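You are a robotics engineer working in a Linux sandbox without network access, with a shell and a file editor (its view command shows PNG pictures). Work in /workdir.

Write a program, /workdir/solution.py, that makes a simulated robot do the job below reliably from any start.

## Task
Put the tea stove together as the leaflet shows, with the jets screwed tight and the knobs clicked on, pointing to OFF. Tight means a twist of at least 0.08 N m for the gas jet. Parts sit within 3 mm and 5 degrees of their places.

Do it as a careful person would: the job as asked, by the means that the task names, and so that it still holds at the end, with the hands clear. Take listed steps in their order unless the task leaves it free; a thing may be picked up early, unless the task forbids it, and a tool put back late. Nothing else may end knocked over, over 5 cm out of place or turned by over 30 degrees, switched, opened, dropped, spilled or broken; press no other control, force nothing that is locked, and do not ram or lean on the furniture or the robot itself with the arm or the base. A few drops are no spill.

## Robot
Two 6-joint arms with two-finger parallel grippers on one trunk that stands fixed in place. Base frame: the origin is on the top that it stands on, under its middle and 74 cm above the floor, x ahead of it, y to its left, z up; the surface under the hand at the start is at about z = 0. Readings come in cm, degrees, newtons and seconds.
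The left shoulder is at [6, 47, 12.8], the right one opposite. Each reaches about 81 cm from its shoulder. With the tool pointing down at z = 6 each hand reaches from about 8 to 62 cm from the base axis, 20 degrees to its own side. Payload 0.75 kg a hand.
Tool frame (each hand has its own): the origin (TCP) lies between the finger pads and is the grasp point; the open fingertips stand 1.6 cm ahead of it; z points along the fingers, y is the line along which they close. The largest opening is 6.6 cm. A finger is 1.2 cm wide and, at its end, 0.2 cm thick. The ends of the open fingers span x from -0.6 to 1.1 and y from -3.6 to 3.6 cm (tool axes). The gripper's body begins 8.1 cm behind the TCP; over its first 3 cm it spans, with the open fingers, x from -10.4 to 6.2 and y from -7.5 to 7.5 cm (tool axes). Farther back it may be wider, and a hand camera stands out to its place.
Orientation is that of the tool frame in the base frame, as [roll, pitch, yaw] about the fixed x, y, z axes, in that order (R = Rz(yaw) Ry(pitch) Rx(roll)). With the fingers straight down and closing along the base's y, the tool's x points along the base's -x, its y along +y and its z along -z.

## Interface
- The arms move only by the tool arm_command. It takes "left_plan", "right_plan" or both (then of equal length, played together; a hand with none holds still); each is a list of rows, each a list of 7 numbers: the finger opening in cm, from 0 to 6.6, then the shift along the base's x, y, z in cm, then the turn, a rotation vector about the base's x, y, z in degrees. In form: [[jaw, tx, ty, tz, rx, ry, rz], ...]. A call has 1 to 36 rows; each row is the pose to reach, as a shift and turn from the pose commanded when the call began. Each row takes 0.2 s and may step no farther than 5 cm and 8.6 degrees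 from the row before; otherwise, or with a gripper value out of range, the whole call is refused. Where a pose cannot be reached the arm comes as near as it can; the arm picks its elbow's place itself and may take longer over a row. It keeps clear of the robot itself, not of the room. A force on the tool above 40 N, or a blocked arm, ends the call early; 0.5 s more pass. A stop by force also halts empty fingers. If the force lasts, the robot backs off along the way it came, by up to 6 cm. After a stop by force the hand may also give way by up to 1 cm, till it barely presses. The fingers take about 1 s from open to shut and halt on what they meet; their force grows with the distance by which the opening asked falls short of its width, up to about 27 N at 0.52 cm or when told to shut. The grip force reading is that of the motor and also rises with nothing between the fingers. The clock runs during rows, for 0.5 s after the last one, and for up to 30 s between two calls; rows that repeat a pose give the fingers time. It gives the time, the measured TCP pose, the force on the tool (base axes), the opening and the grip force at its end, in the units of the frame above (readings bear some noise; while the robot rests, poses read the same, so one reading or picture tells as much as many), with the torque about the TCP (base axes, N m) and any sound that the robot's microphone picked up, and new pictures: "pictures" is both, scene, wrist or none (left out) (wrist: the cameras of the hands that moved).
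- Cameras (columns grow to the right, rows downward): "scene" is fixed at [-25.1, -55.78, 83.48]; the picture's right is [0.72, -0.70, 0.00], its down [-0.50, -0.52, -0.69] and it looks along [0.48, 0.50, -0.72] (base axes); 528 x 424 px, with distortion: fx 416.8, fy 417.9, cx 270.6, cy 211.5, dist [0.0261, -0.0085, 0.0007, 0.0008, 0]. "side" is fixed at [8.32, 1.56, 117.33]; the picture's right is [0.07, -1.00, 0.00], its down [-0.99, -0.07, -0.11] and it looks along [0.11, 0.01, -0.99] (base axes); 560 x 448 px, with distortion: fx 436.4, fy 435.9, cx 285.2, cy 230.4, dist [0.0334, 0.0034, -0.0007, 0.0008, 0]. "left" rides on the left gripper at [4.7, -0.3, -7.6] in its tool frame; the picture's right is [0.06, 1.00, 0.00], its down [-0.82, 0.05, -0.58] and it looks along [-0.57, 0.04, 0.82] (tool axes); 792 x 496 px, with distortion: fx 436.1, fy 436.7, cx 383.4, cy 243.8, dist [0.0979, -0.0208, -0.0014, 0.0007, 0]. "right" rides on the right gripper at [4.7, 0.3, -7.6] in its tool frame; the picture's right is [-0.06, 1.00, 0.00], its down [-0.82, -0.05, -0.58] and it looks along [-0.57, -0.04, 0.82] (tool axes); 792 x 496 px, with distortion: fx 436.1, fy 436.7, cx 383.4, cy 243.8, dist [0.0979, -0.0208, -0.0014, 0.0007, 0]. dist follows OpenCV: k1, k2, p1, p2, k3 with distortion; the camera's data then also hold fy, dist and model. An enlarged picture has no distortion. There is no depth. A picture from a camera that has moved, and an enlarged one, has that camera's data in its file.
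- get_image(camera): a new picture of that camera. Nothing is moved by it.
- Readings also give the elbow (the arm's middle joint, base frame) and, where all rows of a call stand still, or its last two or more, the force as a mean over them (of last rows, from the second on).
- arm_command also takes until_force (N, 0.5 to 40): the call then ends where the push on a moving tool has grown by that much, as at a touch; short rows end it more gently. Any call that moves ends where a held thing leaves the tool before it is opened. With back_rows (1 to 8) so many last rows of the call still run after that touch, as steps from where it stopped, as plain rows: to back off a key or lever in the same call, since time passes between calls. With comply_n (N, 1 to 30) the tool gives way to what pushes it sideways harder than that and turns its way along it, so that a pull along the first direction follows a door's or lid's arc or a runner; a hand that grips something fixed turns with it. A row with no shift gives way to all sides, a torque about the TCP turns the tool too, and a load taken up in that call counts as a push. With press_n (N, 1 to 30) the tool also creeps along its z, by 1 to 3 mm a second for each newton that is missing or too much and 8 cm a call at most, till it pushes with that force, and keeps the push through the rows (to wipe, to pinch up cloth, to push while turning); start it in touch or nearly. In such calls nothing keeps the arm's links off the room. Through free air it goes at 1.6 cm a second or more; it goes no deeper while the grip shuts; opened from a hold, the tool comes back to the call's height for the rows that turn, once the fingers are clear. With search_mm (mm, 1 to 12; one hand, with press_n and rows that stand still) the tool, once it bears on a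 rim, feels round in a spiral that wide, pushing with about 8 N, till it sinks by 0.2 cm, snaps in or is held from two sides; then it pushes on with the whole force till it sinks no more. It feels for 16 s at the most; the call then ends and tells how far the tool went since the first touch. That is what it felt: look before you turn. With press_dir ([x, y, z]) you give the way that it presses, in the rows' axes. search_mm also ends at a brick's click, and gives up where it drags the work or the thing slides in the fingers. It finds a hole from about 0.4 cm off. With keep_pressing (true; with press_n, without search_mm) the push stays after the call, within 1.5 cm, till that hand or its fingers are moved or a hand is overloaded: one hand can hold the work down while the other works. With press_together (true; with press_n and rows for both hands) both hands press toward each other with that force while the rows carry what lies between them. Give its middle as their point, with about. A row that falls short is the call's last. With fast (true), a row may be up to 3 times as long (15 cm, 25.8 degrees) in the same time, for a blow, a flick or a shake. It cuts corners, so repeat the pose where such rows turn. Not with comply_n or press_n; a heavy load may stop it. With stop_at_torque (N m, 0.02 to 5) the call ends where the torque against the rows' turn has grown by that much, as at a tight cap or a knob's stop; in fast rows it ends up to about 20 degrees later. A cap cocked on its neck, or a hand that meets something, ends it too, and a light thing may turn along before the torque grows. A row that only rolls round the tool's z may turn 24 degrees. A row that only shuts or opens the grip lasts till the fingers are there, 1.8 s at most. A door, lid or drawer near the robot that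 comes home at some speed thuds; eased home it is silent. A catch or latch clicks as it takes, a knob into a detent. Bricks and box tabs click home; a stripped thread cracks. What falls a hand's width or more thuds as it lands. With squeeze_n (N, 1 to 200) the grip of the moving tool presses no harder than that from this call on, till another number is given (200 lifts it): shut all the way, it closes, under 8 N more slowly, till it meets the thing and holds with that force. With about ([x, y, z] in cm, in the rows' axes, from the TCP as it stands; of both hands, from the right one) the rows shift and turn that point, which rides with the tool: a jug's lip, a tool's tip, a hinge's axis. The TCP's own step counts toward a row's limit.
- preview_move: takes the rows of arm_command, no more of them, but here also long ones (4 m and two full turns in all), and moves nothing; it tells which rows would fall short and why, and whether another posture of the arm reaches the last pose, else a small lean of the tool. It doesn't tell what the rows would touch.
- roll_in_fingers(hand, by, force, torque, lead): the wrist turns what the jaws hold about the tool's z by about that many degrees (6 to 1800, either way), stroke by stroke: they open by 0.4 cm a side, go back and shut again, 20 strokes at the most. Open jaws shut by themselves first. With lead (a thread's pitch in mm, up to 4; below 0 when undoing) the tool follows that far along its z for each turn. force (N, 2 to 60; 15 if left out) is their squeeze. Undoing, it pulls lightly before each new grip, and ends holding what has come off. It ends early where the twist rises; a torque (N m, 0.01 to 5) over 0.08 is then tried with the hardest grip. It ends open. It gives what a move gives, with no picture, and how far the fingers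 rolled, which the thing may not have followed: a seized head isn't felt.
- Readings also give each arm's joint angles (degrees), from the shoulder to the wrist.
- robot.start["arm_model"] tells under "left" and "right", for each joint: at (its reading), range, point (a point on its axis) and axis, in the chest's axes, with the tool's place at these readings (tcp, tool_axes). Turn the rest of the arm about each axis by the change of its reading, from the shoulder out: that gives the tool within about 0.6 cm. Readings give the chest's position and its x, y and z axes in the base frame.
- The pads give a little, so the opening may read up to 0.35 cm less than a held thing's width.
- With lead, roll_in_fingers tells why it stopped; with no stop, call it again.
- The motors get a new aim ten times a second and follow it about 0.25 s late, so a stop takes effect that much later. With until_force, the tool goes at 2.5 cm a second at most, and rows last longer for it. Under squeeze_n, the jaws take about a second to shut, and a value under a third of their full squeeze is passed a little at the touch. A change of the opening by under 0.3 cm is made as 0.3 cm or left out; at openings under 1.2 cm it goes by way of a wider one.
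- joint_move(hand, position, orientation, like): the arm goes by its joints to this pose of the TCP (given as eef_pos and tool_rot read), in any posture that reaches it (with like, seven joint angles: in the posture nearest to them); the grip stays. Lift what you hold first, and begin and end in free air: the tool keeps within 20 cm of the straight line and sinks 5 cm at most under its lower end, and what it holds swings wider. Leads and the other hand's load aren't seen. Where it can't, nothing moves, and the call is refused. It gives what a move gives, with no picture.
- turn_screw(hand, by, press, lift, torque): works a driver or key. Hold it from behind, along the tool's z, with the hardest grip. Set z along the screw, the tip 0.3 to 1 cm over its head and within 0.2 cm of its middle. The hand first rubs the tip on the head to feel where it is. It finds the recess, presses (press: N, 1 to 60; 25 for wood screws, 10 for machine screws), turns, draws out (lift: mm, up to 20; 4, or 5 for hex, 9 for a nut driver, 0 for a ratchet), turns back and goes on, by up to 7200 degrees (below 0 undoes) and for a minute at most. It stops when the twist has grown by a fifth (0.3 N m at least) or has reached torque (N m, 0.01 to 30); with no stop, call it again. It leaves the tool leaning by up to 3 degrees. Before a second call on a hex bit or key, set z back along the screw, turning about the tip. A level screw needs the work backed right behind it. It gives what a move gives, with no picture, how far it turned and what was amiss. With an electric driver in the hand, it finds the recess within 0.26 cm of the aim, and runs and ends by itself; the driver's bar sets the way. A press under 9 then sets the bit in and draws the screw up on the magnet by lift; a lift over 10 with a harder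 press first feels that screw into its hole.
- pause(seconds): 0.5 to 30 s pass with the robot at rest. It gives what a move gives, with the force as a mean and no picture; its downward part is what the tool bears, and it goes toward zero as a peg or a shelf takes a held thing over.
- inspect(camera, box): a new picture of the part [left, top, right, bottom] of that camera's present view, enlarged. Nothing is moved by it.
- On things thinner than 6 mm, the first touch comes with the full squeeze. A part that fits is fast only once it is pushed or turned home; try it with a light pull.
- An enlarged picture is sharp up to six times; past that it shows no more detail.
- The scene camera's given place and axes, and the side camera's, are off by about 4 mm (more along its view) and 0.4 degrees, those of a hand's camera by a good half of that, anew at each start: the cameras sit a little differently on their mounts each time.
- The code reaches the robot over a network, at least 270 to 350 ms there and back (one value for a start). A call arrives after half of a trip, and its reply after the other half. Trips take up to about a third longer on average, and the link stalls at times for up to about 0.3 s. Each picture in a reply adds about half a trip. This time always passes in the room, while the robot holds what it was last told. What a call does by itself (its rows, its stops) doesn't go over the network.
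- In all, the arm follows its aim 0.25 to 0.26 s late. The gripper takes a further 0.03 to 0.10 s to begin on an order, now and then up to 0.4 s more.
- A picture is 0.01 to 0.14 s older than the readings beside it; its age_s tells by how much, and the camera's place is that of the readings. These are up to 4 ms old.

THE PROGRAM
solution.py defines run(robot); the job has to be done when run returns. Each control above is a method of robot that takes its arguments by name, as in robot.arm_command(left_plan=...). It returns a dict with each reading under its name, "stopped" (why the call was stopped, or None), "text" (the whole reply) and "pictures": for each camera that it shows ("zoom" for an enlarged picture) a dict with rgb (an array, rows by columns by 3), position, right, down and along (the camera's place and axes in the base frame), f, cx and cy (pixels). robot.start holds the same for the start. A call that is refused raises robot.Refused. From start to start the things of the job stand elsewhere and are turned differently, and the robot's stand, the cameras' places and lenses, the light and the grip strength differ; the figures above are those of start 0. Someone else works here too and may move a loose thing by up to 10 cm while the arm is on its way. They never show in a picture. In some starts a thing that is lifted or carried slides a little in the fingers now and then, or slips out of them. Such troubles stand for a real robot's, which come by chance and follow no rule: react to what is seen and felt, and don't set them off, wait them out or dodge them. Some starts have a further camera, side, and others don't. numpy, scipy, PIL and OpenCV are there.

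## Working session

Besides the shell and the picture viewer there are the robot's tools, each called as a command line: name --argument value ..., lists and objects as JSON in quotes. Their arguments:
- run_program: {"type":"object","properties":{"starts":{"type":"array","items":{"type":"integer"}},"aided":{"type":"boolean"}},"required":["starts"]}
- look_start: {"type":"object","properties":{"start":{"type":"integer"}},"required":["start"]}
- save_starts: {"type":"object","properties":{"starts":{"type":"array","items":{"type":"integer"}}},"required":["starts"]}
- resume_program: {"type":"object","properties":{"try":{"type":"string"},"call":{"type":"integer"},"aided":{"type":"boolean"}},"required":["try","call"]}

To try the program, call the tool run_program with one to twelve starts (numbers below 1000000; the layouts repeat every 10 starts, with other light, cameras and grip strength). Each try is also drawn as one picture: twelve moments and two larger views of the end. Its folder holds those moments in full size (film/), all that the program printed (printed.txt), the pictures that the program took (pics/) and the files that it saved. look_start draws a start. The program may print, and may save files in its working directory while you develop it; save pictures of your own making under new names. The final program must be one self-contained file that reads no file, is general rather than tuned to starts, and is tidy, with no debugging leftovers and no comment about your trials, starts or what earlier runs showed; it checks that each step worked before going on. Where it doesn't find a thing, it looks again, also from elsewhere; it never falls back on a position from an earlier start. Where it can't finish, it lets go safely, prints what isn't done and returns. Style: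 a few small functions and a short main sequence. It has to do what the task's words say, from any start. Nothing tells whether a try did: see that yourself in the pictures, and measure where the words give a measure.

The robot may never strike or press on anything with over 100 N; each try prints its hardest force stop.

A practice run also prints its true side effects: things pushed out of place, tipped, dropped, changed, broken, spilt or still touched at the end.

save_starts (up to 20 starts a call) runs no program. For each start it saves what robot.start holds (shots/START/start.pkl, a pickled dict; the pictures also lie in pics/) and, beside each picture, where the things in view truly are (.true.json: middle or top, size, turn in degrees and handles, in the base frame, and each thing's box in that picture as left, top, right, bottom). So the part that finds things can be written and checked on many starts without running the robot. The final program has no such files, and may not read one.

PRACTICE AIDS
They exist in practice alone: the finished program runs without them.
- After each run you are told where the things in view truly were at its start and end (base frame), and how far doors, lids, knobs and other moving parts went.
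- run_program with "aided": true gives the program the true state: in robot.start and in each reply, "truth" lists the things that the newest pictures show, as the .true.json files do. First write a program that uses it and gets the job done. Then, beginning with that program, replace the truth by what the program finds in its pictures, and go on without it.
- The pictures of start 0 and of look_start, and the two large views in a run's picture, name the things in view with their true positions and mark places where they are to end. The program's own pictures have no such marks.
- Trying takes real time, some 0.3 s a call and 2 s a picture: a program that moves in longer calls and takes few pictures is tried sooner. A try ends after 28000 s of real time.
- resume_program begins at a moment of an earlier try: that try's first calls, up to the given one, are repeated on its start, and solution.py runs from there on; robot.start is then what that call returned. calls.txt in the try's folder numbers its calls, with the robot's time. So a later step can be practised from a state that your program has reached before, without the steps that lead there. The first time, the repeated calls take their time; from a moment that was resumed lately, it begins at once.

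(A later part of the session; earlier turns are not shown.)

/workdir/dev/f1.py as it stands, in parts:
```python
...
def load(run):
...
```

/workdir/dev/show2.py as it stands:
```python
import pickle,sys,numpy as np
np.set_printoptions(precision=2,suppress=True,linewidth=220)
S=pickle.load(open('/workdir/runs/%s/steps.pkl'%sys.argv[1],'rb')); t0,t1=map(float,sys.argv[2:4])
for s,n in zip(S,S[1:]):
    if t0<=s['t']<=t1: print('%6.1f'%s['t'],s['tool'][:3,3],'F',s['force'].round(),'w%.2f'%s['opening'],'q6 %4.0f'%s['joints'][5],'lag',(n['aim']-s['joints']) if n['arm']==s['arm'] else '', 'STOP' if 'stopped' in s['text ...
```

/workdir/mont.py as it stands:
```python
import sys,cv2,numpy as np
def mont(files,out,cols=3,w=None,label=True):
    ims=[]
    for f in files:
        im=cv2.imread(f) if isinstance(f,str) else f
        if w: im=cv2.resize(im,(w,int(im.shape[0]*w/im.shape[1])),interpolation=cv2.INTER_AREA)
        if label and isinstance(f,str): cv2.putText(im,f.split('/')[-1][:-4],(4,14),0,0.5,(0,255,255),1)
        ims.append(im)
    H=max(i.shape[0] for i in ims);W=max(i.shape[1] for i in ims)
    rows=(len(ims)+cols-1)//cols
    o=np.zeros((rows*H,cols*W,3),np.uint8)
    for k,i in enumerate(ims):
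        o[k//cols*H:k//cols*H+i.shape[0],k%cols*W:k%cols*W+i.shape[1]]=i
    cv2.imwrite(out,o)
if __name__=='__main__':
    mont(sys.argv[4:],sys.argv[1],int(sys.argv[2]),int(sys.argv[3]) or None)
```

run_program --starts '[20,21,22,23,24,25,26,27,28,29]'

```text
start 20: the program ran to its end; ended at 1255 s after 680 calls; force stops 0; side effects: none; picture: runs/034_start20/film.png
truly, at the start (base frame, cm): pan support middle [35.1, 32.7, 3.3], turned -142.0 degrees; mixer cup middle [9.7, 23.4, 1.5], turned 100.0 degrees; large flame crown middle [6.3, -32.3, 1.0], turned 170.0 degrees; large burner cap middle [22.5, 50.7, 0.9], turned 11.0 degrees; pan support middle [47.0, -26.6, 3.3], turned 16.0 degrees; mixer cup middle [26.1, -33.1, 1.5], turned 5.0 degrees; small flame crown middle [8.3, 12.4, 1.0], turned -176.0 degrees; small burner cap middle [24.5, -24.2, 0.9], turned -174.0 degrees; spill pan middle [14.3, -3.7, 1.3], turned -106.0 degrees; gas jet middle [15.0, 6.9, 0.8], turned 169.0 degrees; gas knob middle [28.8, 19.2, 1.3], turned 160.0 degrees; gas jet middle [33.1, -32.5, 0.8], turned -31.0 degrees; gas knob middle [10.7, -15.4, 1.3], turned -150.0 degrees
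truly, at the end (base frame, cm): pan support middle [35.1, 32.7, 3.3], turned -142.0 degrees; mixer cup middle [9.7, 23.4, 1.5], turned 100.0 degrees; large flame crown middle [6.3, -32.3, 1.0], turned 170.0 degrees; large burner cap middle [22.5, 50.7, 0.9], turned 11.0 degrees; pan support middle [47.0, -26.6, 3.3], turned 16.0 degrees; mixer cup middle [26.1, -33.1, 1.5], turned 5.0 degrees; small flame crown middle [8.3, 12.4, 1.0], turned -176.0 degrees; small burner cap middle [24.5, -24.2, 0.9], turned -174.0 degrees; spill pan middle [14.3, -3.7, 1.3], turned -106.0 degrees; gas jet middle [36.9, 8.5, 6.7], turned 30.0 degrees; gas knob middle [28.8, 19.2, 1.3], turned 160.0 degrees; gas jet middle [36.9, -8.5, 7.0], turned -36.0 degrees; gas knob middle [10.7, -15.4, 1.3], turned -150.0 degrees
Trying again, as the right arm stopped: stopped in row 1 (right hand): the held thing left the tool; the commanded pose is now the measured one.
No gas jet was found.
TROUBLE 1 gas jet
real 1308s, cpu 94s, sim 1255s, calls 696

start 21: the program ran to its end; ended at 1315 s after 706 calls; force stops 0; side effects: none; picture: runs/034_start21/film.png
truly, at the start (base frame, cm): pan support middle [49.2, 31.7, 3.3], turned 128.0 degrees; mixer cup middle [20.2, 30.1, 1.5], turned 53.0 degrees; large flame crown middle [16.6, -31.2, 1.0], turned 156.0 degrees; large burner cap middle [53.6, 46.7, 0.9], turned -110.0 degrees; pan support middle [36.7, -29.4, 3.3], turned 100.0 degrees; mixer cup middle [34.6, -46.8, 1.5], turned -84.0 degrees; small flame crown middle [42.9, 52.3, 1.0], turned 62.0 degrees; small burner cap middle [20.3, -44.0, 0.9], turned 3.0 degrees; spill pan middle [19.0, -0.4, 1.3], turned -79.0 degrees; gas jet middle [23.7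, 13.5, 0.8], turned -168.0 degrees; gas knob middle [33.2, 30.1, 1.3], turned -54.0 degrees; gas jet middle [54.4, -15.6, 0.8], turned -73.0 degrees; gas knob middle [19.7, -14.6, 1.3], turned -42.0 degrees
truly, at the end (base frame, cm): pan support middle [49.2, 31.7, 3.3], turned 128.0 degrees; mixer cup middle [20.2, 30.1, 1.5], turned 53.0 degrees; large flame crown middle [16.6, -31.2, 1.0], turned 156.0 degrees; large burner cap middle [53.6, 46.7, 0.9], turned -110.0 degrees; pan support middle [36.7, -29.4, 3.3], turned 100.0 degrees; mixer cup middle [34.6, -46.8, 1.5], turned -84.0 degrees; small flame crown middle [42.9, 52.3, 1.0], turned 62.0 degrees; small burner cap middle [20.3, -44.0, 0.9], turned 3.0 degrees; spill pan middle [19.0, -0.4, 1.3], turned -79.0 degrees; gas jet middle [41.9, 13.5, 6.7], turned -120.0 degrees; gas knob middle [33.2, 30.1, 1.3], turned -54.0 degrees; gas jet middle [42.6, -2.1, 6.7], turned 156.0 degrees; gas knob middle [19.7, -14.6, 1.3], turned -42.0 degrees
Trying again, as the gas jet came off its stud.
No gas jet was found.
TROUBLE 1 gas jet
real 1349s, cpu 87s, sim 1314s, calls 722

start 22: the program ran to its end; ended at 1649 s after 894 calls; force stops 0; side effects: none; picture: runs/034_start22/film.png
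truly, at the start (base frame, cm): pan support middle [45.1, 21.3, 3.3], turned 126.0 degrees; mixer cup middle [21.1, 17.9, 1.5], turned -56.0 degrees; large flame crown middle [31.5, -50.8, 1.0], turned -22.0 degrees; large burner cap middle [43.3, 41.5, 0.9], turned -96.0 degrees; pan support middle [49.0, -37.7, 3.3], turned -50.0 degrees; mixer cup middle [42.0, -55.6, 1.5], turned 39.0 degrees; small flame crown middle [33.4, 38.4, 1.0], turned -17.0 degrees; small burner cap middle [32.1, -29.3, 0.9], turned 55.0 degrees; spill pan middle [18.5, -25.2, 1.3], turned 41.0 degrees; gas jet middle [25.1, 7.0, 0.8], turned 107.0 degrees; gas knob middle [26.8, -6.0, 1.3], turned -132.0 degrees; gas jet middle [16.2, -3.9, 0.8], turned 16.0 degrees; gas knob middle [24.1, -13.9, 1.3], turned 66.0 degrees
truly, at the end (base frame, cm): pan support middle [45.1, 21.3, 3.3], turned 126.0 degrees; mixer cup middle [21.1, 17.9, 1.5], turned -56.0 degrees; large flame crown middle [31.5, -50.8, 1.0], turned -22.0 degrees; large burner cap middle [43.3, 41.5, 0.9], turned -96.0 degrees; pan support middle [49.0, -37.7, 3.3], turned -50.0 degrees; mixer cup middle [42.0, -55.6, 1.5], turned 39.0 degrees; small flame crown middle [33.4, 38.4, 1.0], turned -17.0 degrees; small burner cap middle [32.1, -29.3, 0.9], turned 55.0 degrees; spill pan middle [18.5, -25.2, 1.3], turned 41.0 degrees; gas jet middle [41.9, 3.5, 6.7], turned 168.0 degrees; gas knob middle [26.8, -6.0, 1.3], turned -132.0 degrees; gas jet middle [32.1, -14.6, 5.8], turned -49.0 degrees; gas knob middle [24.1, -13.9, 1.3], turned 66.0 degrees
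Trying again, as the gas jet slid in the fingers.
Trying again, as the right arm stopped: stopped in row 4 (right hand): the held thing left the tool; the commanded pose is now the measured one.
No gas jet was found.
TROUBLE 1 gas jet
real 1639s, cpu 115s, sim 1649s, calls 910

start 23: the program ran to its end; ended at 2604 s after 1516 calls; force stops 0; side effects: none; picture: runs/034_start23/film.png
truly, at the start (base frame, cm): pan support middle [45.4, 23.5, 3.3], turned 144.0 degrees; mixer cup middle [34.3, 39.3, 1.5], turned -64.0 degrees; large flame crown middle [17.4, -29.8, 1.0], turned 76.0 degrees; large burner cap middle [23.6, 6.2, 0.9], turned 91.0 degrees; pan support middle [52.8, -35.9, 3.3], turned -175.0 degrees; mixer cup middle [32.8, -31.8, 1.5], turned -91.0 degrees; small flame crown middle [21.5, 31.3, 1.0], turned 81.0 degrees; small burner cap middle [24.0, -46.1, 0.9], turned -157.0 degrees; spill pan middle [17.2, -9.6, 1.3], turned 93.0 degrees; gas jet middle [19.4, 18.0, 0.8], turned 147.0 degrees; gas knob middle [59.6, 2.8, 1.3], turned 53.0 degrees; gas jet middle [27.1, -14.2, 0.8], turned 94.0 degrees; gas knob middle [20.2, -19.8, 1.3], turned 19.0 degrees; leaflet middle [74.8, -14.0, 13.3], turned -85.0 degrees
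truly, at the end (base frame, cm): pan support middle [45.4, 23.5, 3.3], turned 144.0 degrees; mixer cup middle [34.3, 39.3, 1.5], turned -64.0 degrees; large flame crown middle [17.4, -29.8, 1.0], turned 76.0 degrees; large burner cap middle [23.6, 6.2, 0.9], turned 91.0 degrees; pan support middle [52.8, -35.9, 3.3], turned -175.0 degrees; mixer cup middle [32.8, -31.8, 1.5], turned -91.0 degrees; small flame crown middle [21.5, 31.3, 1.0], turned 81.0 degrees; small burner cap middle [24.0, -46.1, 0.9], turned -157.0 degrees; spill pan middle [17.2, -9.6, 1.3], turned 93.0 degrees; gas jet middle [41.9, 3.5, 6.7], turned -140.0 degrees; gas knob middle [59.6, 2.8, 1.3], turned 53.0 degrees; gas jet middle [42.5, -14.9, 6.7], turned -33.0 degrees; gas knob middle [20.2, -19.8, 1.3], turned 19.0 degrees
Trying again, as the gas jet does not get tight.
Trying again, as the gas jet does not go into its seat.
Trying again, as the gas jet does not go into its seat.
Trying again, as the gas jet came off its stud.
No gas jet was found.
TROUBLE 1 gas jet
real 2634s, cpu 151s, sim 2604s, calls 1532

start 24: the program ran to its end; ended at 1317 s after 750 calls; force stops 1, the hardest at 49 N; side effects: none; picture: runs/034_start24/film.png
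truly, at the start (base frame, cm): pan support middle [40.1, 27.5, 3.3], turned -163.0 degrees; mixer cup middle [12.6, 19.4, 1.5], turned -110.0 degrees; large flame crown middle [18.6, -31.0, 1.0], turned 174.0 degrees; large burner cap middle [42.0, 43.6, 0.9], turned -11.0 degrees; pan support middle [41.2, -28.8, 3.3], turned -82.0 degrees; mixer cup middle [38.4, -46.5, 1.5], turned 124.0 degrees; small flame crown middle [29.0, 50.7, 1.0], turned -166.0 degrees; small burner cap middle [20.0, -16.8, 0.9], turned 31.0 degrees; spill pan middle [15.7, 1.0, 1.3], turned -171.0 degrees; gas jet middle [17.3, 13.2, 0.8], turned 3.0 degrees; gas knob middle [8.7, -14.8, 1.3], turned 177.0 degrees; gas jet middle [26.9, -34.3, 0.8], turned -91.0 degrees; gas knob middle [12.7, -22.8, 1.3], turned -39.0 degrees
truly, at the end (base frame, cm): pan support middle [40.1, 27.5, 3.3], turned -163.0 degrees; mixer cup middle [12.6, 19.4, 1.5], turned -110.0 degrees; large flame crown middle [18.6, -31.0, 1.0], turned 174.0 degrees; large burner cap middle [42.0, 43.6, 0.9], turned -11.0 degrees; pan support middle [41.2, -28.8, 3.3], turned -82.0 degrees; mixer cup middle [38.4, -46.5, 1.5], turned 124.0 degrees; small flame crown middle [29.0, 50.7, 1.0], turned -166.0 degrees; small burner cap middle [20.0, -16.8, 0.9], turned 31.0 degrees; spill pan middle [15.7, 1.0, 1.3], turned -171.0 degrees; gas jet middle [36.9, 8.5, 6.7], turned 50.0 degrees; gas knob middle [8.7, -14.8, 1.3], turned 177.0 degrees; gas jet middle [32.7, 43.7, 1.2], turned -172.0 degrees; gas knob middle [12.7, -22.8, 1.3], turned -39.0 degrees
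Trying again, as the left arm stopped: stopped in row 1 (left hand): the force on the tool passed its limit at 49 N (the readings are from after the stop); the commanded pose is now the measured one.
Trying again, as the gas jet slid in the fingers.
Trying again, as the gas jet slid in the fingers.
Trying again, as the gas jet slid in the fingers.
Trying again, as the gas jet slid in the fingers.
Trying again, as the gas jet slid in the fingers.
Trying again, as the gas jet slid in the fingers.
Trying again, as the gas jet slid in the fingers.
TROUBLE 0 gas jet
real 1385s, cpu 52s, sim 1317s, calls 766

start 25: the program ran to its end; ended at 1625 s after 997 calls; force stops 2, the hardest at 40 N; side effects: none; picture: runs/034_start25/film.png
truly, at the start (base frame, cm): pan support middle [52.3, 23.4, 3.3], turned 178.0 degrees; mixer cup middle [39.5, 17.8, 1.5], turned 23.0 degrees; large flame crown middle [8.6, -31.7, 1.0], turned -132.0 degrees; large burner cap middle [20.4, 13.1, 0.9], turned -160.0 degrees; pan support middle [46.5, -39.6, 3.3], turned 143.0 degrees; mixer cup middle [33.5, -54.9, 1.5], turned 110.0 degrees; small flame crown middle [31.0, 30.1, 1.0], turned 108.0 degrees; small burner cap middle [22.8, -35.6, 0.9], turned 102.0 degrees; spill pan middle [10.0, -14.3, 1.3], turned 23.0 degrees; gas jet middle [22.5, 3.3, 0.8], turned -49.0 degrees; gas knob middle [24.9, -12.3, 1.3], turned -85.0 degrees; gas jet middle [28.3, -40.7, 0.8], turned -2.0 degrees; gas knob middle [31.6, -30.1, 1.3], turned 118.0 degrees
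truly, at the end (base frame, cm): pan support middle [52.3, 23.4, 3.3], turned 178.0 degrees; mixer cup middle [39.5, 17.8, 1.5], turned 23.0 degrees; large flame crown middle [8.6, -31.7, 1.0], turned -132.0 degrees; large burner cap middle [20.4, 13.1, 0.9], turned -160.0 degrees; pan support middle [46.5, -39.6, 3.3], turned 143.0 degrees; mixer cup middle [33.5, -54.9, 1.5], turned 110.0 degrees; small flame crown middle [31.0, 30.1, 1.0], turned 108.0 degrees; small burner cap middle [22.8, -35.6, 0.9], turned 102.0 degrees; spill pan middle [10.0, -14.3, 1.3], turned 23.0 degrees; gas jet middle [42.2, 28.7, 0.8], turned 123.0 degrees; gas knob middle [24.9, -12.3, 1.3], turned -85.0 degrees; gas jet middle [41.9, -1.5, 6.9], turned 169.0 degrees; gas knob middle [31.6, -30.1, 1.3], turned 118.0 degrees
Trying again, as the right arm stopped: stopped in row 1 (right hand): the force on the tool passed its limit at 40 N (the readings are from after the stop); the commanded pose is now the measured one.
Trying again, as the gas jet does not go into its seat.
Trying again, as the gas jet does not get tight.
Trying again, as the gas jet is not where it was.
Trying again, as the gas jet is not where it was.
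Trying again, as the gas jet is not where it was.
Trying again, as the right arm stopped: stopped in row 5 (right hand): the held thing left the tool; the commanded pose is now the measured one.
Trying again, as the left arm stopped: stopped in row 9 (left hand): the held thing left the tool; the commanded pose is now the measured one.
TROUBLE 0 gas jet
real 1661s, cpu 71s, sim 1625s, calls 1013

start 26: the program ran to its end; ended at 1191 s after 680 calls; force stops 0; side effects: none; picture: runs/034_start26/film.png
truly, at the start (base frame, cm): pan support middle [42.4, 42.5, 3.3], turned 100.0 degrees; mixer cup middle [17.1, 29.3, 1.5], turned 160.0 degrees; large flame crown middle [9.4, -29.4, 1.0], turned 59.0 degrees; large burner cap middle [20.6, 50.5, 0.9], turned -154.0 degrees; pan support middle [33.7, -17.2, 3.3], turned 22.0 degrees; mixer cup middle [10.5, -4.4, 1.5], turned 165.0 degrees; small flame crown middle [40.1, 58.7, 1.0], turned 92.0 degrees; small burner cap middle [44.8, -32.9, 0.9], turned 62.0 degrees; spill pan middle [17.6, 6.7, 1.3], turned 63.0 degrees; gas jet middle [42.5, 31.1, 0.8], turned 158.0 degrees; gas knob middle [48.3, 22.7, 1.3], turned 86.0 degrees; gas jet middle [21.6, -14.6, 0.8], turned -52.0 degrees; gas knob middle [38.7, -43.9, 1.3], turned 3.0 degrees
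truly, at the end (base frame, cm): pan support middle [42.4, 42.5, 3.3], turned 100.0 degrees; mixer cup middle [17.1, 29.3, 1.5], turned 160.0 degrees; large flame crown middle [9.4, -29.4, 1.0], turned 59.0 degrees; large burner cap middle [20.6, 50.5, 0.9], turned -154.0 degrees; pan support middle [33.7, -17.2, 3.3], turned 22.0 degrees; mixer cup middle [10.5, -4.4, 1.5], turned 165.0 degrees; small flame crown middle [40.1, 58.7, 1.0], turned 92.0 degrees; small burner cap middle [44.8, -32.9, 0.9], turned 62.0 degrees; spill pan middle [17.6, 6.7, 1.3], turned 63.0 degrees; gas jet middle [36.9, 18.5, 7.0], turned -151.0 degrees; gas knob middle [48.3, 22.7, 1.3], turned 86.0 degrees; gas jet middle [13.4, 21.3, 1.2], turned 61.0 degrees; gas knob middle [38.7, -43.9, 1.3], turned 3.0 degrees
Trying again, as the left arm stopped: stopped in row 12 (left hand): the held thing left the tool; the commanded pose is now the measured one.
Trying again, as the gas jet slid in the fingers.
Trying again, as the gas jet slid in the fingers.
Trying again, as the gas jet slid in the fingers.
Trying again, as the gas jet slid in the fingers.
Trying again, as the gas jet slid in the fingers.
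Trying again, as the gas jet slid in the fingers.
Trying again, as the gas jet slid in the fingers.
TROUBLE 0 gas jet
real 1268s, cpu 53s, sim 1191s, calls 696

start 27: the program ran to its end; ended at 2080 s after 1179 calls; force stops 0; side effects: none; picture: runs/034_start27/film.png
truly, at the start (base frame, cm): pan support middle [47.6, 25.6, 3.3], turned -11.0 degrees; mixer cup middle [26.2, 26.4, 1.5], turned -167.0 degrees; large flame crown middle [21.1, -57.0, 1.0], turned 108.0 degrees; large burner cap middle [32.3, 44.9, 0.9], turned 23.0 degrees; pan support middle [50.8, -39.6, 3.3], turned 56.0 degrees; mixer cup middle [13.7, -29.7, 1.5], turned 126.0 degrees; small flame crown middle [23.3, 34.8, 1.0], turned 72.0 degrees; small burner cap middle [34.3, -40.3, 0.9], turned 27.0 degrees; spill pan middle [20.4, -8.0, 1.3], turned -77.0 degrees; gas jet middle [25.6, 13.2, 0.8], turned -162.0 degrees; gas knob middle [22.8, 6.9, 1.3], turned -43.0 degrees; gas jet middle [16.2, 1.8, 0.8], turned 134.0 degrees; gas knob middle [23.1, -30.8, 1.3], turned 93.0 degrees
truly, at the end (base frame, cm): pan support middle [43.8, 32.7, 3.3], turned -11.0 degrees; mixer cup middle [26.2, 26.4, 1.5], turned -167.0 degrees; large flame crown middle [21.1, -57.0, 1.0], turned 108.0 degrees; large burner cap middle [32.3, 44.9, 0.9], turned 23.0 degrees; pan support middle [50.8, -39.6, 3.3], turned 56.0 degrees; mixer cup middle [13.7, -29.7, 1.5], turned 126.0 degrees; small flame crown middle [23.3, 34.8, 1.0], turned 72.0 degrees; small burner cap middle [34.3, -40.3, 0.9], turned 27.0 degrees; spill pan middle [20.4, -8.0, 1.3], turned -77.0 degrees; gas jet middle [13.6, -16.7, 1.2], turned -112.0 degrees; gas knob middle [22.8, 6.9,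 1.3], turned -43.0 degrees; gas jet middle [41.9, 3.5, 6.7], turned -84.0 degrees; gas knob middle [23.1, -30.8, 1.3], turned 93.0 degrees
Trying again, as the gas jet slid in the fingers.
Trying again, as the gas jet does not get tight.
No gas jet was found.
TROUBLE 1 gas jet
real 2054s, cpu 134s, sim 2080s, calls 1195

start 28: the program ran to its end; ended at 3593 s after 2443 calls; force stops 0; side effects: none; picture: runs/034_start28/film.png
truly, at the start (base frame, cm): pan support middle [49.0, 35.8, 3.3], turned 17.0 degrees; mixer cup middle [26.9, 39.4, 1.5], turned 99.0 degrees; large flame crown middle [60.1, -32.9, 1.0], turned -90.0 degrees; large burner cap middle [15.1, 33.5, 0.9], turned 3.0 degrees; pan support middle [40.7, -22.8, 3.3], turned -90.0 degrees; mixer cup middle [18.1, 5.9, 1.5], turned -80.0 degrees; small flame crown middle [19.4, 19.2, 1.0], turned -106.0 degrees; small burner cap middle [42.7, -39.0, 0.9], turned 39.0 degrees; spill pan middle [26.1, -19.6, 1.3], turned 165.0 degrees; gas jet middle [36.7, 42.9, 0.8], turned -160.0 degrees; gas knob middle [24.5, 52.0, 1.3], turned 69.0 degrees; gas jet middle [36.1, -39.5, 0.8], turned -66.0 degrees; gas knob middle [25.9, -35.1, 1.3], turned 154.0 degrees
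truly, at the end (base frame, cm): pan support middle [49.0, 35.8, 3.3], turned 17.0 degrees; mixer cup middle [26.9, 39.4, 1.5], turned 99.0 degrees; large flame crown middle [60.1, -32.9, 1.0], turned -90.0 degrees; large burner cap middle [15.1, 33.5, 0.9], turned 3.0 degrees; pan support middle [40.7, -22.8, 3.3], turned -90.0 degrees; mixer cup middle [18.1, 5.9, 1.5], turned -80.0 degrees; small flame crown middle [19.4, 19.2, 1.0], turned -106.0 degrees; small burner cap middle [42.7, -39.0, 0.9], turned 39.0 degrees; spill pan middle [26.1, -19.6, 1.3], turned 165.0 degrees; gas jet middle [41.9, 13.5, 6.7], turned 46.0 degrees; gas knob middle [24.5, 52.0, 1.3], turned 69.0 degrees; gas jet middle [49.6, -43.8, 1.2], turned -94.0 degrees; gas knob middle [25.9, -35.1, 1.3], turned 154.0 degrees
Trying again, as the gas jet does not get tight.
Trying again, as the gas jet does not go into its seat.
Trying again, as the gas jet slid in the fingers.
Trying again, as the gas jet does not get tight.
Trying again, as the gas jet does not go into its seat.
Trying again, as the gas jet does not get tight.
Trying again, as the gas jet does not go into its seat.
Trying again, as the gas jet does not go into its seat.
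Trying again, as the gas jet does not go into its seat.
Trying again, as the gas jet does not go into its seat.
Trying again, as the gas jet does not go into its seat.
TROUBLE 1 gas jet
real 3728s, cpu 106s, sim 3593s, calls 2459

start 29: the program ran to its end; ended at 1302 s after 727 calls; force stops 0; side effects: none; picture: runs/034_start29/film.png
truly, at the start (base frame, cm): pan support middle [44.5, 30.7, 3.3], turned 18.0 degrees; mixer cup middle [29.1, 39.5, 1.5], turned -51.0 degrees; large flame crown middle [30.5, -54.3, 1.0], turned 144.0 degrees; large burner cap middle [40.3, 45.8, 0.9], turned -97.0 degrees; pan support middle [50.6, -35.4, 3.3], turned 155.0 degrees; mixer cup middle [53.0, -16.7, 1.5], turned -167.0 degrees; small flame crown middle [25.4, 1.9, 1.0], turned 1.0 degrees; small burner cap middle [31.5, -30.3, 0.9], turned -86.0 degrees; spill pan middle [18.7, -31.3, 1.3], turned 100.0 degrees; gas jet middle [25.2, -3.7, 0.8], turned 137.0 degrees; gas knob middle [16.5, 1.2, 1.3], turned -78.0 degrees; gas jet middle [34.2, -36.6, 0.8], turned 5.0 degrees; gas knob middle [21.3, -12.1, 1.3], turned -74.0 degrees; leaflet middle [71.7, 7.4, 13.3], turned -97.0 degrees
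truly, at the end (base frame, cm): pan support middle [44.5, 30.7, 3.3], turned 18.0 degrees; mixer cup middle [29.1, 39.5, 1.5], turned -51.0 degrees; large flame crown middle [30.5, -54.3, 1.0], turned 144.0 degrees; large burner cap middle [40.3, 45.8, 0.9], turned -97.0 degrees; pan support middle [50.6, -35.4, 3.3], turned 155.0 degrees; mixer cup middle [53.0, -16.7, 1.5], turned -167.0 degrees; small flame crown middle [25.4, 1.9, 1.0], turned 1.0 degrees; small burner cap middle [31.5, -30.3, 0.9], turned -86.0 degrees; spill pan middle [18.7, -31.3, 1.3], turned 100.0 degrees; gas jet middle [41.9, 3.5, 6.7], turned -100.0 degrees; gas knob middle [16.5, 1.2, 1.3], turned -78.0 degrees; gas jet middle [41.9, -13.5, 7.0], turned -46.0 degrees; gas knob middle [21.3, -12.1, 1.3], turned -74.0 degrees
Trying again, as the right arm stopped: stopped in row 1 (right hand): the arm was blocked (hand on something outside); the commanded pose is now the measured one.
No gas jet was found.
TROUBLE 1 gas jet
real 1321s, cpu 93s, sim 1302s, calls 743
```

```bash
cd /workdir; f(){ grep -E "stroke|twist|  open|  rolled|  centred|  shut|RETRY|STATE|reply" runs/034_start$1/notes.txt | sed -e 's/the commanded pose.*//' -e 's/  */ /g' -e 's/reply stopped in//' | cut -c1-120; }; f 20 | head -62
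```

```text
 253.2 STATE 0
 450.1 twist -155.74 0.67
 450.1 stroke 164.13 False [ 0.18 -0.08 0.42] 1.49 [-2.7 2.7 9.9]
 454.9 open [0.02 0.12 0.08]
 459.9 rolled [-0.09 0.29 -0.17]
 461.0 centred [0.08 0.06 0.23]
 462.8 shut [ 0.07 -0.13 0.35] 1.46
 472.5 twist -156.44 0.16
 472.5 stroke 311.61 False [ 0.19 -0.11 0.39] 1.43 [-0.3 -1.2 -0.6]
 474.2 open [ 0.25 -0.15 0.39]
 480.2 rolled [-0.25 0.18 -0.42]
 482.3 centred [ 0.13 0.08 -0.24]
 484.1 shut [ 0.04 0.04 -0.27] 1.46
 493.4 twist -156.10 0.37
 493.4 stroke 311.54 False [-0.01 0.03 -0.17] 1.46 [ 1.8 -2.8 1.1]
 495.1 open [ 0.01 0.05 -0.17]
 500.0 rolled [ 0.12 0.05 -0.12]
 500.0 centred [ 0.12 0.05 -0.12]
 501.7 shut [ 0.06 -0.01 -0.16] 1.46
 511.4 twist -154.07 1.42
 511.4 stroke 308.89 True [ 0.07 -0.02 -0.08] 1.49 [-5.5 7. -0.1]
 513.0 open [ 0.09 0.03 -0.09]
 516.0 rolled [ 0.03 0.1 -0.12]
 516.0 centred [ 0.03 0.1 -0.12]
 517.7 shut [ 0.09 0.07 -0.11] 1.46
 520.4  row 3 (left hand): the torque grew by the amount asked; 
 522.6 twist -87.52 1.62
 522.6 stroke 23.18 True [ 0.25 0.17 -0.18] 1.43 [-5.7 7.5 0.6]
 526.4 STATE 1
 717.6  row 4 (right hand): the torque grew by the amount asked; 
 719.8 twist -21.29 0.36
 726.4 twist -156.18 0.32
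 726.4 stroke 161.23 False [0.13 0.02 0.21] 1.49 [-12.3 -15. 0.4]
 761.9  row 6 (right hand): the torque grew by the amount asked; 
 764.1 twist -34.32 0.55
 767.5  row 6 (right hand): the torque grew by the amount asked; 
 769.8 twist -77.35 0.60
 772.2  row 3 (right hand): the torque grew by the amount asked; 
 774.4 twist -89.18 1.30
 774.4 stroke 93.78 True [ 0.76 -0.7 0.29] 1.43 [-3.9 -1.2 9.2]
 778.7  row 1 (right hand): the held thing left the tool; 
 778.7 RETRY the right arm stopped: stopped in row 1 (right hand): the held thing left the tool; 
```

```bash
cd /workdir; f(){ grep -E "stroke|RETRY|STATE|plan.*seat" runs/034_start$1/notes.txt | sed -e 's/the commanded pose.*//' -e 's/  */ /g' -e 's/reply stopped in//' -e 's/stroke //' -e 's/plan gas jet//'| cut -c1-100; }; for s in 21 23 26 27 29; do echo == $s; f $s | head -24; done
```

```text
== 21
 255.3 STATE 0
 390.6  left [16.96 23.83 0.88] [-64.72 25.73 2.01 4.41 -0.23 -0.07 0. ] seat
 466.6 158.08 False [ 0.13 -0.05 0.44] 1.44 [-7.9 7.6 9.6]
 496.3 310.82 False [-0.05 0.02 -0.13] 1.44 [-5.3 4.5 1.6]
 517.4 311.41 False [ 0.11 -0.05 -0.03] 1.44 [ 6.1 -5. 0.1]
 543.7 311.25 False [-0.43 0.16 0.09] 1.41 [ 0.9 -0.1 -1.1]
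 563.1 8.51 True [-0.04 0.09 -0.21] 1.44 [-11.6 8.7 -0.1]
 577.4 8.01 True [0. 0.11 0.04] 1.44 [ 6.8 -7.4 -0.4]
 581.0 STATE 1
 716.9  right [ 45.06 -43.98 0.96] [ 4.44 39.26 2.09 10.63 0.35 -0.1 -0. ] seat
 807.7 121.34 False [-1.29 0.93 0.25] 0.00 [0.8 1.7 1. ]
 828.7 311.21 False [ 0. -0.05 -0.35] 1.44 [-3.8 -7.7 -2. ]
 850.4 311.05 False [-0.13 -0.12 -0.57] 1.44 [ 2.6 2.6 -0.6]
 861.1 RETRY the gas jet came off its stud
== 23
 269.4 STATE 0
 394.5  left [12.96 15.92 1.05] [-77.37 31.94 2.18 2.34 -0.37 -0.25 0. ] seat
 498.7 162.01 False [ 0.25 -0.13 0.18] 1.46 [ 10.6 -12.3 7.2]
 532.7 311.14 False [-0.11 0.02 -0.05] 1.46 [-0.6 2.4 3.1]
 553.6 310.97 False [-0.08 0. -0.12] 1.48 [-11.5 11.7 -10.4]
 572.3 310.02 False [-0.1 0.05 0.08] 1.44 [ 8.7 -9.9 6.4]
 587.7 21.67 True [ 0.1 0.27 -0.06] 1.44 [-5. 3.9 2.4]
 602.6 21.96 True [0.09 0.11 0.05] 1.44 [-1.8 0.6 -3.8]
 606.3 STATE 1
 738.6  right [ 13. -19.94 1.13] [75.5 28.05 2.25 -0.19 0.23 0.04 0. ] seat
 809.5 163.90 False [-0.16 -0.07 0. ] 1.46 [ 7.9 8.9 -0.4]
 855.0 163.22 False [-0.14 -0.05 0.16] 1.48 [6.2 5.1 4.5]
 904.2 163.47 False [-0.38 -0.16 0.19] 1.40 [4.2 3.2 5.4]
 947.2 66.68 False [-0.44 1.47 0.3 ] 0.00 [-4.5 -4.4 -1.8]
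 967.5 311.34 False [-0.02 -0.07 -0.58] 1.44 [ 5.7 6.2 -2.4]
 987.5 311.07 False [-0.16 -0.11 -0.03] 1.46 [-1.2 -0.6 1.4]
1008.4 311.51 False [0.05 0.02 0.25] 1.44 [-4.4 -4.4 2.6]
1027.1 311.15 False [-0.04 -0.05 -0.26] 1.46 [ 0.5 0.7 -0.2]
1044.8 311.34 False [-0.08 -0.05 -0.27] 1.46 [5.3 5.9 2.4]
1063.0 310.56 False [-0.07 -0.09 -0.32] 1.46 [-2.3 -2.6 -0.5]
1082.6 311.28 False [-0.05 -0.07 -0.17] 1.48 [-10.3 -9.1 0.8]
1101.3 311.40 False [0.15 0.11 0.21] 1.48 [ 4.8 5.9 -0.4]
1122.3 311.33 False [-0.24 -0.1 -0.25] 1.48 [-4.2 -4.3 -4. ]
1141.9 310.46 False [-0.17 -0.08 -0.47] 1.44 [5.9 4.9 2.4]
== 26
 257.1 STATE 0
 402.5  left [13.07 20.08 0.73] [-75.3 27.94 1.85 -0.52 -0.49 0.14 -0. ] seat
 468.7 151.93 False [ 0.16 -0.03 0.22] 1.50 [-4.8 4.1 10.2]
 488.8 RETRY the left arm stopped: stopped in row 12 (left hand): the held thing left the tool; 
 678.6  left [13.1 20.1 0.73] [-75.21 27.94 1.85 -0.21 0.25 0.17 0. ] seat
 715.2 RETRY the gas jet slid in the fingers
 757.0  left [13.09 20.55 1.1 ] [-74.99 27.49 2.22 0.41 -0.04 -0.01 0. ] seat
 790.2 RETRY the gas jet slid in the fingers
 830.6  left [12.88 16.61 1.1 ] [-77.24 31.27 2.22 0.76 -0.02 -0.02 0. ] seat
 871.9 RETRY the gas jet slid in the fingers
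 912.5  left [13.1 20.63 1.11] [-74.93 27.42 2.23 0.29 -0.02 -0.01 0. ] seat
 945.1 RETRY the gas jet slid in the fingers
 977.5  left [13. 19.96 1.09] [-75.49 28.04 2.21 2.48 -0.02 -0.04 0. ] seat
1011.1 RETRY the gas jet slid in the fingers
1051.1  left [13.02 16.44 1.09] [-77.06 31.47 2.22 2.58 -0.02 -0.02 0. ] seat
1084.4 RETRY the gas jet slid in the fingers
1112.9  left [13.16 20.46 1.11] [-74.9 27.6 2.23 0.55 -0.02 -0.02 0. ] seat
1145.9 RETRY the gas jet slid in the fingers
== 27
 258.9 STATE 0
 384.2  left [49.01 44. 1.09] [-3.97 43.21 2.22 4.19 0.35 -0.31 -0. ] seat
 576.5 RETRY the gas jet slid in the fingers
 723.8  left [13.18 16. 1.09] [-76.99 31.92 2.21 0.74 -0.82 0.02 -0. ] seat
 787.7 222.06 False [ 0.18 -0.05 0.11] 1.46 [-15. 16.5 -7.4]
 813.8 311.41 False [ 0.06 -0.04 0.3 ] 1.45 [ 0.9 -1.8 3.8]
 832.2 310.63 False [ 0.08 -0.02 0.06] 1.47 [ 9.1 -12.8 9. ]
 849.0 237.05 True [0.01 0.01 0.21] 1.46 [-13.7 16.6 -0.1]
 862.1 2.64 True [ 0.02 0. -0.26] 1.43 [ 7.2 -8.7 1.9]
 865.8 STATE 1
1083.9  right [17.03 -0.02 1.06] [76.85 48.35 2.19 27.77 0.28 0.21 0. ] seat
1167.8 152.46 True [0.05 0.01 0.35] 1.48 [-8.1 -5.7 0.3]
1213.6 154.72 False [ 0.05 -0.02 0.34] 1.50 [-9.8 -9.8 4.7]
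1263.1 154.47 False [ 0.05 -0.01 0.31] 1.50 [10.6 9.4 1.1]
1311.5 129.56 True [-0.69 0.08 0.58] 1.27 [5.9 2.3 0.7]
1336.4 115.85 False [-0.51 -0.14 0.04] 1.35 [16.2 13.4 -2.9]
1359.9 311.17 False [ 0.17 0.06 -0.09] 1.45 [ 2. 3. -3.1]
1380.6 311.31 False [ 0.19 0.07 -0.02] 1.48 [ 4.7 4.3 -0.1]
1399.3 311.01 False [-0.1 -0.09 0.07] 1.50 [-5.6 -5.3 1.1]
1417.5 311.08 False [-0.1 -0.09 0.06] 1.50 [-4.3 -3.9 -0.5]
1435.7 311.20 False [-0.1 -0.1 0.06] 1.51 [-0.5 -1.6 3.1]
1455.8 311.30 False [-0.04 -0.07 -0.12] 1.50 [-4.8 -5.1 -0.2]
1477.3 311.29 False [ 0.06 0.01 -0.12] 1.48 [0.4 0.5 7. ]
1496.6 310.85 False [-0.08 -0.01 0. ] 1.45 [3.1 1.7 0.4]
== 29
 264.7 STATE 0
 387.5  left [16.98 20.18 1.2 ] [-67.82 29.11 2.32 -6.19 -1.12 0.81 -0.01] seat
 464.4 157.40 False [ 0.18 -0.12 0.15] 1.43 [-19.3 20.8 -15.5]
 500.7 311.03 False [-0.03 -0.06 0.06] 1.46 [-12.7 15.6 -0.1]
 519.3 311.06 False [-0.09 -0.04 0.01] 1.43 [ 5.4 -5.4 3.4]
 537.3 306.08 False [-0.06 -0.05 0.15] 1.46 [-16.2 19.4 -0.9]
 553.6 62.99 False [0.99 0.96 0.15] 0.00 [-3.4 5.5 -1.7]
 570.9 18.11 True [ 0.05 0.23 -0.07] 1.40 [ 0. -1.7 -1.7]
 583.9 54.61 False [ 0.58 0.97 -0.48] 0.00 [ 9. -11. 3.8]
 598.8 18.86 True [ 0.04 0.27 -0.03] 1.40 [ 5. -6.7 5.3]
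 602.5 STATE 1
 725.6  right [ 28.98 -40.02 0.98] [16.83 24.11 2.11 -1.95 -0.07 0.11 -0. ] seat
 782.7 154.39 False [-0.13 -0.08 0.25] 1.43 [-2.9 -2.3 7. ]
 836.3 154.00 False [-1.11 1.22 0.28] 0.00 [-2.8 -9.6 1.4]
 841.0 RETRY the right arm stopped: stopped in row 1 (right hand): the arm was blocked (hand on some
```

```bash
cd /workdir; sed -n '/^ 69[0-9]/,/^ 779/p' runs/034_start20/notes.txt | grep -E "held|adv" | sed -e 's/  */ /g' | cut -c1-170; python3 dev/show2.py 034_start20 712 742 | cut -c1-130
```

```text
 712.8 [37.06 -9.19  8.01] F [1. 2. 4.] w1.49 q6    5 lag [ 0.07 -0.44  0.03  0.08 -0.2  -0.21] 
 713.8 [37.07 -9.18  8.  ] F [ -8. -10.  -2.] w1.49 q6    5 lag [ 0.1  -0.41 -0.58 -0.01 -0.06 -0.06] 
 714.9 [37.08 -9.18  7.96] F [-6. -8.  1.] w1.49 q6    5 lag [ 0.12 -0.35 -0.37 -0.01 -0.33 -0.06] 
 716.0 [37.12 -9.13  7.92] F [-0. -2.  4.] w1.49 q6    5 lag [ 0.12 -0.42 -0.34 -0.   -0.2  -0.05] 
 717.6 [37.09 -9.09  7.85] F [2. 2. 0.] w1.49 q6  -20 lag [ 0.04 -0.41 -0.49  0.04  0.04  0.  ] STOP
 718.7 [37.08 -9.08  7.84] F [-1. -2.  3.] w1.49 q6  -20 lag [ 0.03 -0.41 -0.5   0.04  0.07 -0.12] 
 719.8 [37.08 -9.08  7.84] F [-4. -3.  4.] w1.49 q6  -21 lag [ 0.05 -0.44 -0.46 -0.01  0.01 -0.36] 
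 720.8 [37.08 -9.08  7.84] F [-4. -5.  2.] w1.49 q6  -21 lag [ 0.05 -0.45 -0.45 -0.01  0.   -0.26] 
 724.3 [36.89 -9.28  7.84] F [-10. -11.   2.] w1.49 q6 -155 lag [-0.06 -0.49 -0.39  0.21 -0.79 -0.37] 
 725.4 [36.89 -9.28  7.84] F [-4. -5.  6.] w1.49 q6 -155 lag [-0.06 -0.49 -0.38  0.21 -0.8  -0.27] 
 726.4 [36.89 -9.29  7.83] F [-12. -15.   0.] w1.49 q6 -156 lag [-0.02 -0.53 -0.32  0.12 -0.9  -0.32] 
 727.5 [36.91 -9.29  7.99] F [-6. -5. -5.] w1.49 q6 -156 lag [-0.02 -1.45 -1.2   0.08 -0.42 -0.2 ] 
 728.5 [37.12 -9.05  8.51] F [ 6.  6. -4.] w1.49 q6 -156 lag [ 0.04 -1.92 -0.87  0.04  0.06 -0.16] 
 729.6 [36.91 -9.37  8.56] F [11. 13. -2.] w1.49 q6 -156 lag [ 0.07 -1.81 -0.41  0.01  0.06 -0.1 ] 
 730.7 [37.05 -9.17  9.07] F [-1.  0. -4.] w1.49 q6 -156 lag [ 0.13 -1.61 -0.74 -0.03 -0.11 -0.08] 
 731.7 [37.2  -8.99  9.38] F [ 2.  2. -6.] w1.49 q6 -156 lag [ 0.13 -1.9  -0.85 -0.04  0.03 -0.08] 
 737.1 [37.17 -9.06 10.08] F [ 4.  5. -5.] w1.49 q6  -70 lag [ 0.02 -2.1  -0.59  0.05 -0.19  0.41] 
 741.7 [37.13 -9.06 10.8 ] F [ 1.  0. -6.] w1.49 q6    5 lag [-0.13 -1.94 -0.69  0.04  0.11  0.35] 
```

```bash
cd /workdir; sed -n '/^11[3-9][0-9]/,/^127[0-9]/p' runs/034_start27/notes.txt | grep -E "held|adv|twist|stroke|reply|stove" | sed -e 's/the commanded pose.*//' -e 's/  */ /g' | cut -c1-150 | head -34; grep -n -E " 11[56][0-9]\.[0-9] s" runs/034_start27/calls.txt | head -24 | tr '\n' ';'
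```

```text
1136.4 held #67 q1.00 n18 s0.38 [ 0.03 0.02 -0.11 -0.15 0.16 -0.21]
1136.4 stove #68 q0.99 n181 s0.14 [ 0. 0.02 -0.01 0.06 -0.02 -0.03]
1140.2 held #69 q0.83 n18 s0.38 [-0.01 0.01 0. -0.28 -0.08 -0.26]
1140.2 stove #70 q0.99 n159 s0.12 [-0.01 0.02 -0.01 0.07 0.04 0.07]
1149.9 adv [ 0.02 -0.01 -0.26 0.27 0.38 -0.02] 1.24:3 1.06:4 1.02:3 0.61:2 0.33:1 0.25:10 0.26:3
1153.8 reply stopped in row 4 (right hand): the torque grew by the amount asked; 
1156.0 twist -29.77 0.48
1160.3 reply stopped in row 7 (right hand): the torque grew by the amount asked; 
1162.4 twist -101.76 0.55
1167.8 twist -153.94 1.38
1167.8 stroke 152.46 True [0.05 0.01 0.35] 1.48 [-8.1 -5.7 0.3]
1171.0 adv [-0.01 -0.02 -0.09 -0.07 0.29 -0.98] 0.96:4 0.19:5 -0.09:2
1183.1 held #71 q1.00 n19 s0.40 [-0.11 -0.02 -0.1 0.6 0.29 -0.44]
1183.1 stove #72 q0.99 n186 s0.14 [-0.03 0.02 0.01 0. -0.04 0.06]
1187.7 held #73 q0.84 n19 s0.40 [ 0. 0. -0.01 0.14 0.09 0.02]
1187.7 stove #74 q0.99 n164 s0.12 [-0.01 0.03 -0. 0.06 -0.06 0.07]
1199.5 adv [-0.02 -0.02 -0.16 -0.5 0.4 0.26] 1.37:4 1.06:3 0.97:-2 0.58:0 0.33:-0 0.29:2 0.16:4 0.16:6 0.16:10 0.16:-1
1202.8 reply stopped in row 2 (right hand): the torque grew by the amount asked; 
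1205.0 twist -6.20 0.36
1213.6 twist -156.38 0.17
1213.6 stroke 154.72 False [ 0.05 -0.02 0.34] 1.50 [-9.8 -9.8 4.7]
1219.9 adv [-0.12 -0.12 -0.29 -0.61 0.85 -0.09] 0.86:4 0.46:6 0.43:0 0.29:1 0.25:2 -0.29:5
1231.8 held #75 q0.98 n20 s0.42 [ 0.05 -0. 0.02 -0.24 -0.06 0.04]
1231.8 stove #76 q0.99 n174 s0.13 [-0.02 0.03 -0. 0.05 -0.08 0.07]
1234.3 held #77 q0.85 n20 s0.42 [ 0. 0. -0.01 -0.11 -0.04 -0.03]
1234.3 stove #78 q0.98 n166 s0.12 [-0.02 0.02 -0. 0.03 0.05 0.01]
1250.7 adv [-0.02 -0.04 -0.14 -0.49 0.41 -0.2 ] 1.08:0 1.09:-0 0.93:-1 0.84:-1 0.60:-1 0.45:0 0.37:0 0.25:3 0.21:3 0.14:7 0.14:-2
1255.1 reply stopped in row 4 (right hand): the torque grew by the amount asked; 
1257.2 twist -39.29 0.26
1263.1 twist -156.29 0.50
1263.1 stroke 154.47 False [ 0.05 -0.01 0.31] 1.50 [10.6 9.4 1.1]
1265.3 adv [-0.01 -0.03 -0.51 -0.83 0.87 -0.3 ] 0.38:7 -0.51:2
1277.2 held #79 q1.00 n19 s0.39 [ 0.01 0.01 -0.15 -0.26 0.1 -0.11]
698:698 1151.0 s arm_command;699:699 1152.1 s joint_move;700:700 1153.8 s arm_command;701:701 1154.9 s joint_move;702:702 1156.0 s arm_command;703:703 1157.0 s joint_move;704:704 1160.3 s arm_command;705:705 1161.4 s joint_move;706:706 1162.4 s arm_command;707:707 1163.4 s joint_move;708:708 1165.7 s arm_command;709:709 1166.8 s joint_move;710:710 1167.8 s arm_command;711:711 1168.9 s arm_command;712:712 1169.9 s arm_command;
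```

```bash
cd /workdir; python3 - <<'EOF'
import json,glob
f=sorted(glob.glob('shots/*/pics/*side*.true.json'))[0]
d=json.load(open(f))
L=d if isinstance(d,list) else d.get('things',d)
for t in L:
    if 'jet' in json.dumps(t) or 'stove' in json.dumps(t): print(json.dumps(t)[:420])
EOF
for r in 018 019 020; do grep -E "stroke|plan.*seat" runs/${r}_start1/notes.txt runs/${r}_start1/printed.txt 2>/dev/null | sed -e 's/  */ /g' | cut -c1-130 | head -14; done
```

```text
{"name": "gas jet", "centre": [15.0, 6.9, 0.8], "size": [1.6, 1.6, 2.3], "yaw": 169.0, "tilt": 90, "foot_top_z": [0.0, 1.6], "box": [262, 247, 270, 256]}
{"name": "gas jet", "centre": [33.1, -32.5, 0.8], "size": [1.6, 1.6, 2.3], "yaw": -31.0, "tilt": 90, "foot_top_z": [0.0, 1.6], "box": [412, 190, 421, 199]}
runs/020_start1/notes.txt: 370.0 plan gas jet left [13.03 15.74 0.99] [-77.34 32.1 2.36 1.82 -0.42 0.1 -0. ] seat
runs/020_start1/notes.txt: 423.2 stroke 156.35 False [42.01 13.38 8.01] [-0.18, -0.1, 0.03]
runs/020_start1/notes.txt: 442.4 stroke 309.35 False [42.1 13.39 7.77] [-0.21, -0.05, 0.07]
runs/020_start1/notes.txt: 460.4 stroke 309.93 False [42.11 13.4 8.26] [-0.37, -0.12, 0.1]
runs/020_start1/notes.txt: 476.5 stroke 309.61 False [42.19 13.32 7.95] [0.04, 0.26, 0.13]
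runs/020_start1/notes.txt: 489.4 stroke 45.09 True [41.9 13.14 7.62] [0.11, 0.15, -0.11]
runs/020_start1/notes.txt: 499.4 stroke 9.86 True [42.08 13.18 7.62] [0.1, 0.22, -0.03]
runs/020_start1/notes.txt: 644.2 plan gas jet right [ 49.03 -43.95 1.02] [ 4.05 43.11 2.42 -4.38 -0.25 -4.32 0.01] seat
runs/020_start1/notes.txt: 693.4 stroke 6.11 True [42.06 -3.56 8.27] [-0.22, 0.2, 0.0]
runs/020_start1/notes.txt: 714.7 plan mixer cup left [20.27 29.94 1.58] [-50.16 22.54 2.86 -4.46 0.02 0. 0. ] seat
runs/020_start1/notes.txt: 775.0 plan mixer cup right [ 34.69 -46.84 1.35] [ 0.35 28.81 2.73 10.01 -0. -11.99 0. ] seat
runs/020_start1/notes.txt: 881.0 plan large flame crown left [ 12.87 -12.22 0.91] [-83.35 59.7 2.24 8.56 0.73 -12.59 -0.08] seat
```

```bash
cd /workdir; ls pics v | head -60 | tr '\n' ' '; grep -l -i zoom runs/*/calls.txt; ls runs/002_start0/pics runs/003_start1/pics | tr '\n' ' ' | cut -c1-900; ls -la runs/024_start1 | head -20; grep -i -o "gas jet[^;]*;" runs/024_start1/*.txt | head
```

```text
pics:  v: a.png b.png m.png m2.png scene_a.png scene_b.png side_a.png side_b.png runs/002_start0/pics: 000_left.json 000_left.png 000_right.json 000_right.png 000_scene.json 000_scene.png 000_side.json 000_side.png 001_zoom.json 001_zoom.png 002_zoom.json 002_zoom.png 003_zoom.json 003_zoom.png 004_zoom.json 004_zoom.png  runs/003_start1/pics: 000_left.json 000_left.png 000_right.json 000_right.png 000_scene.json 000_scene.png 000_side.json 000_side.png 001_zoom.json 001_zoom.png 002_zoom.json 002_zoom.png 003_zoom.json 003_zoom.png 004_zoom.json 004_zoom.png 005_zoom.json 005_zoom.png 006_zoom.json 006_zoom.png 007_zoom.json 007_zoom.png 008_zoom.json 008_zoom.png 009_zoom.json 009_zoom.png 010_zoom.json 010_zoom.png 011_zoom.json 011_zoom.png 012_zoom.json 012_zoom.png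 014_zoom.json 014_zoom.png 015_zoom.json 015_zoom.png 016_zoom.json 016_zoom.png 017_zoom.json 017_zoom.png 018_zoom.json 018_zoom.png 019_zoom.json 019_zoom.png 020_zoom.json 020_zoom.png 021_zoom.j
total 8736
drwxr-xr-x  4 agent agent    4096 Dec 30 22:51 .
drwxr-xr-x 60 agent agent    4096 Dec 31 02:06 ..
-rw-r--r--  1 agent agent   25265 Jan  1  1970 calls.txt
drwxr-xr-x  2 agent agent    4096 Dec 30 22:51 film
-rw-r--r--  1 agent agent 1306641 Jan  1  1970 film.png
-rw-r--r--  1 agent agent   73058 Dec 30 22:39 n001_seen.jpg
-rw-r--r--  1 agent agent   74263 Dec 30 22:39 n002_pick.jpg
-rw-r--r--  1 agent agent   77714 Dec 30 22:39 n003_held.jpg
-rw-r--r--  1 agent agent   86343 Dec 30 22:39 n004_pick.jpg
-rw-r--r--  1 agent agent   96571 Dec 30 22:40 n005_held.jpg
-rw-r--r--  1 agent agent   97261 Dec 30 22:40 n006_stove.jpg
-rw-r--r--  1 agent agent   94529 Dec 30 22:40 n007_held.jpg
-rw-r--r--  1 agent agent   94821 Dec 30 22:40 n008_stove.jpg
-rw-r--r--  1 agent agent   99103 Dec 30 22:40 n009_stove.jpg
-rw-r--r--  1 agent agent   95156 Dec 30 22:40 n010_check.jpg
-rw-r--r--  1 agent agent   74547 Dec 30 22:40 n011_seen.jpg
-rw-r--r--  1 agent agent   76535 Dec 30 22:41 n012_pick.jpg
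-rw-r--r--  1 agent agent   92034 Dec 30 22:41 n013_held.jpg
-rw-r--r--  1 agent agent   94137 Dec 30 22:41 n014_stove.jpg
```

```bash
cd /workdir; ls runs/00[2-7]*/pics/*zoom.png | wc -l; python3 mont.py /tmp/a.png 8 200 runs/003_start1/pics/*zoom.png runs/002_start0/pics/*zoom.png; ls runs/006_start3/pics runs/007_start3/pics runs/004_start0/pics runs/005_start0/pics| grep png | tr '\n' ' ' | cut -c1-700
```

```text
50
000_left.png 000_right.png 000_scene.png 000_side.png 001_right.png 089_right.png 090_right.png 091_right.png 093_right.png 094_right.png 096_right.png 097_right.png 098_right.png 100_right.png 101_right.png 102_right.png 104_right.png 105_right.png 106_right.png 109_left.png 111_left.png 112_left.png 113_left.png 115_left.png 116_left.png 117_left.png 119_left.png 000_left.png 000_right.png 000_scene.png 000_side.png 004_right.png 005_zoom.png 006_zoom.png 009_right.png 011_zoom.png 012_zoom.png 015_right.png 017_zoom.png 018_zoom.png 021_right.png 023_zoom.png 024_zoom.png 028_right.png 029_zoom.png 030_zoom.png 034_right.png 035_zoom.png 036_zoom.png 039_right.png 041_zoom.png 042_zoom.pn
```

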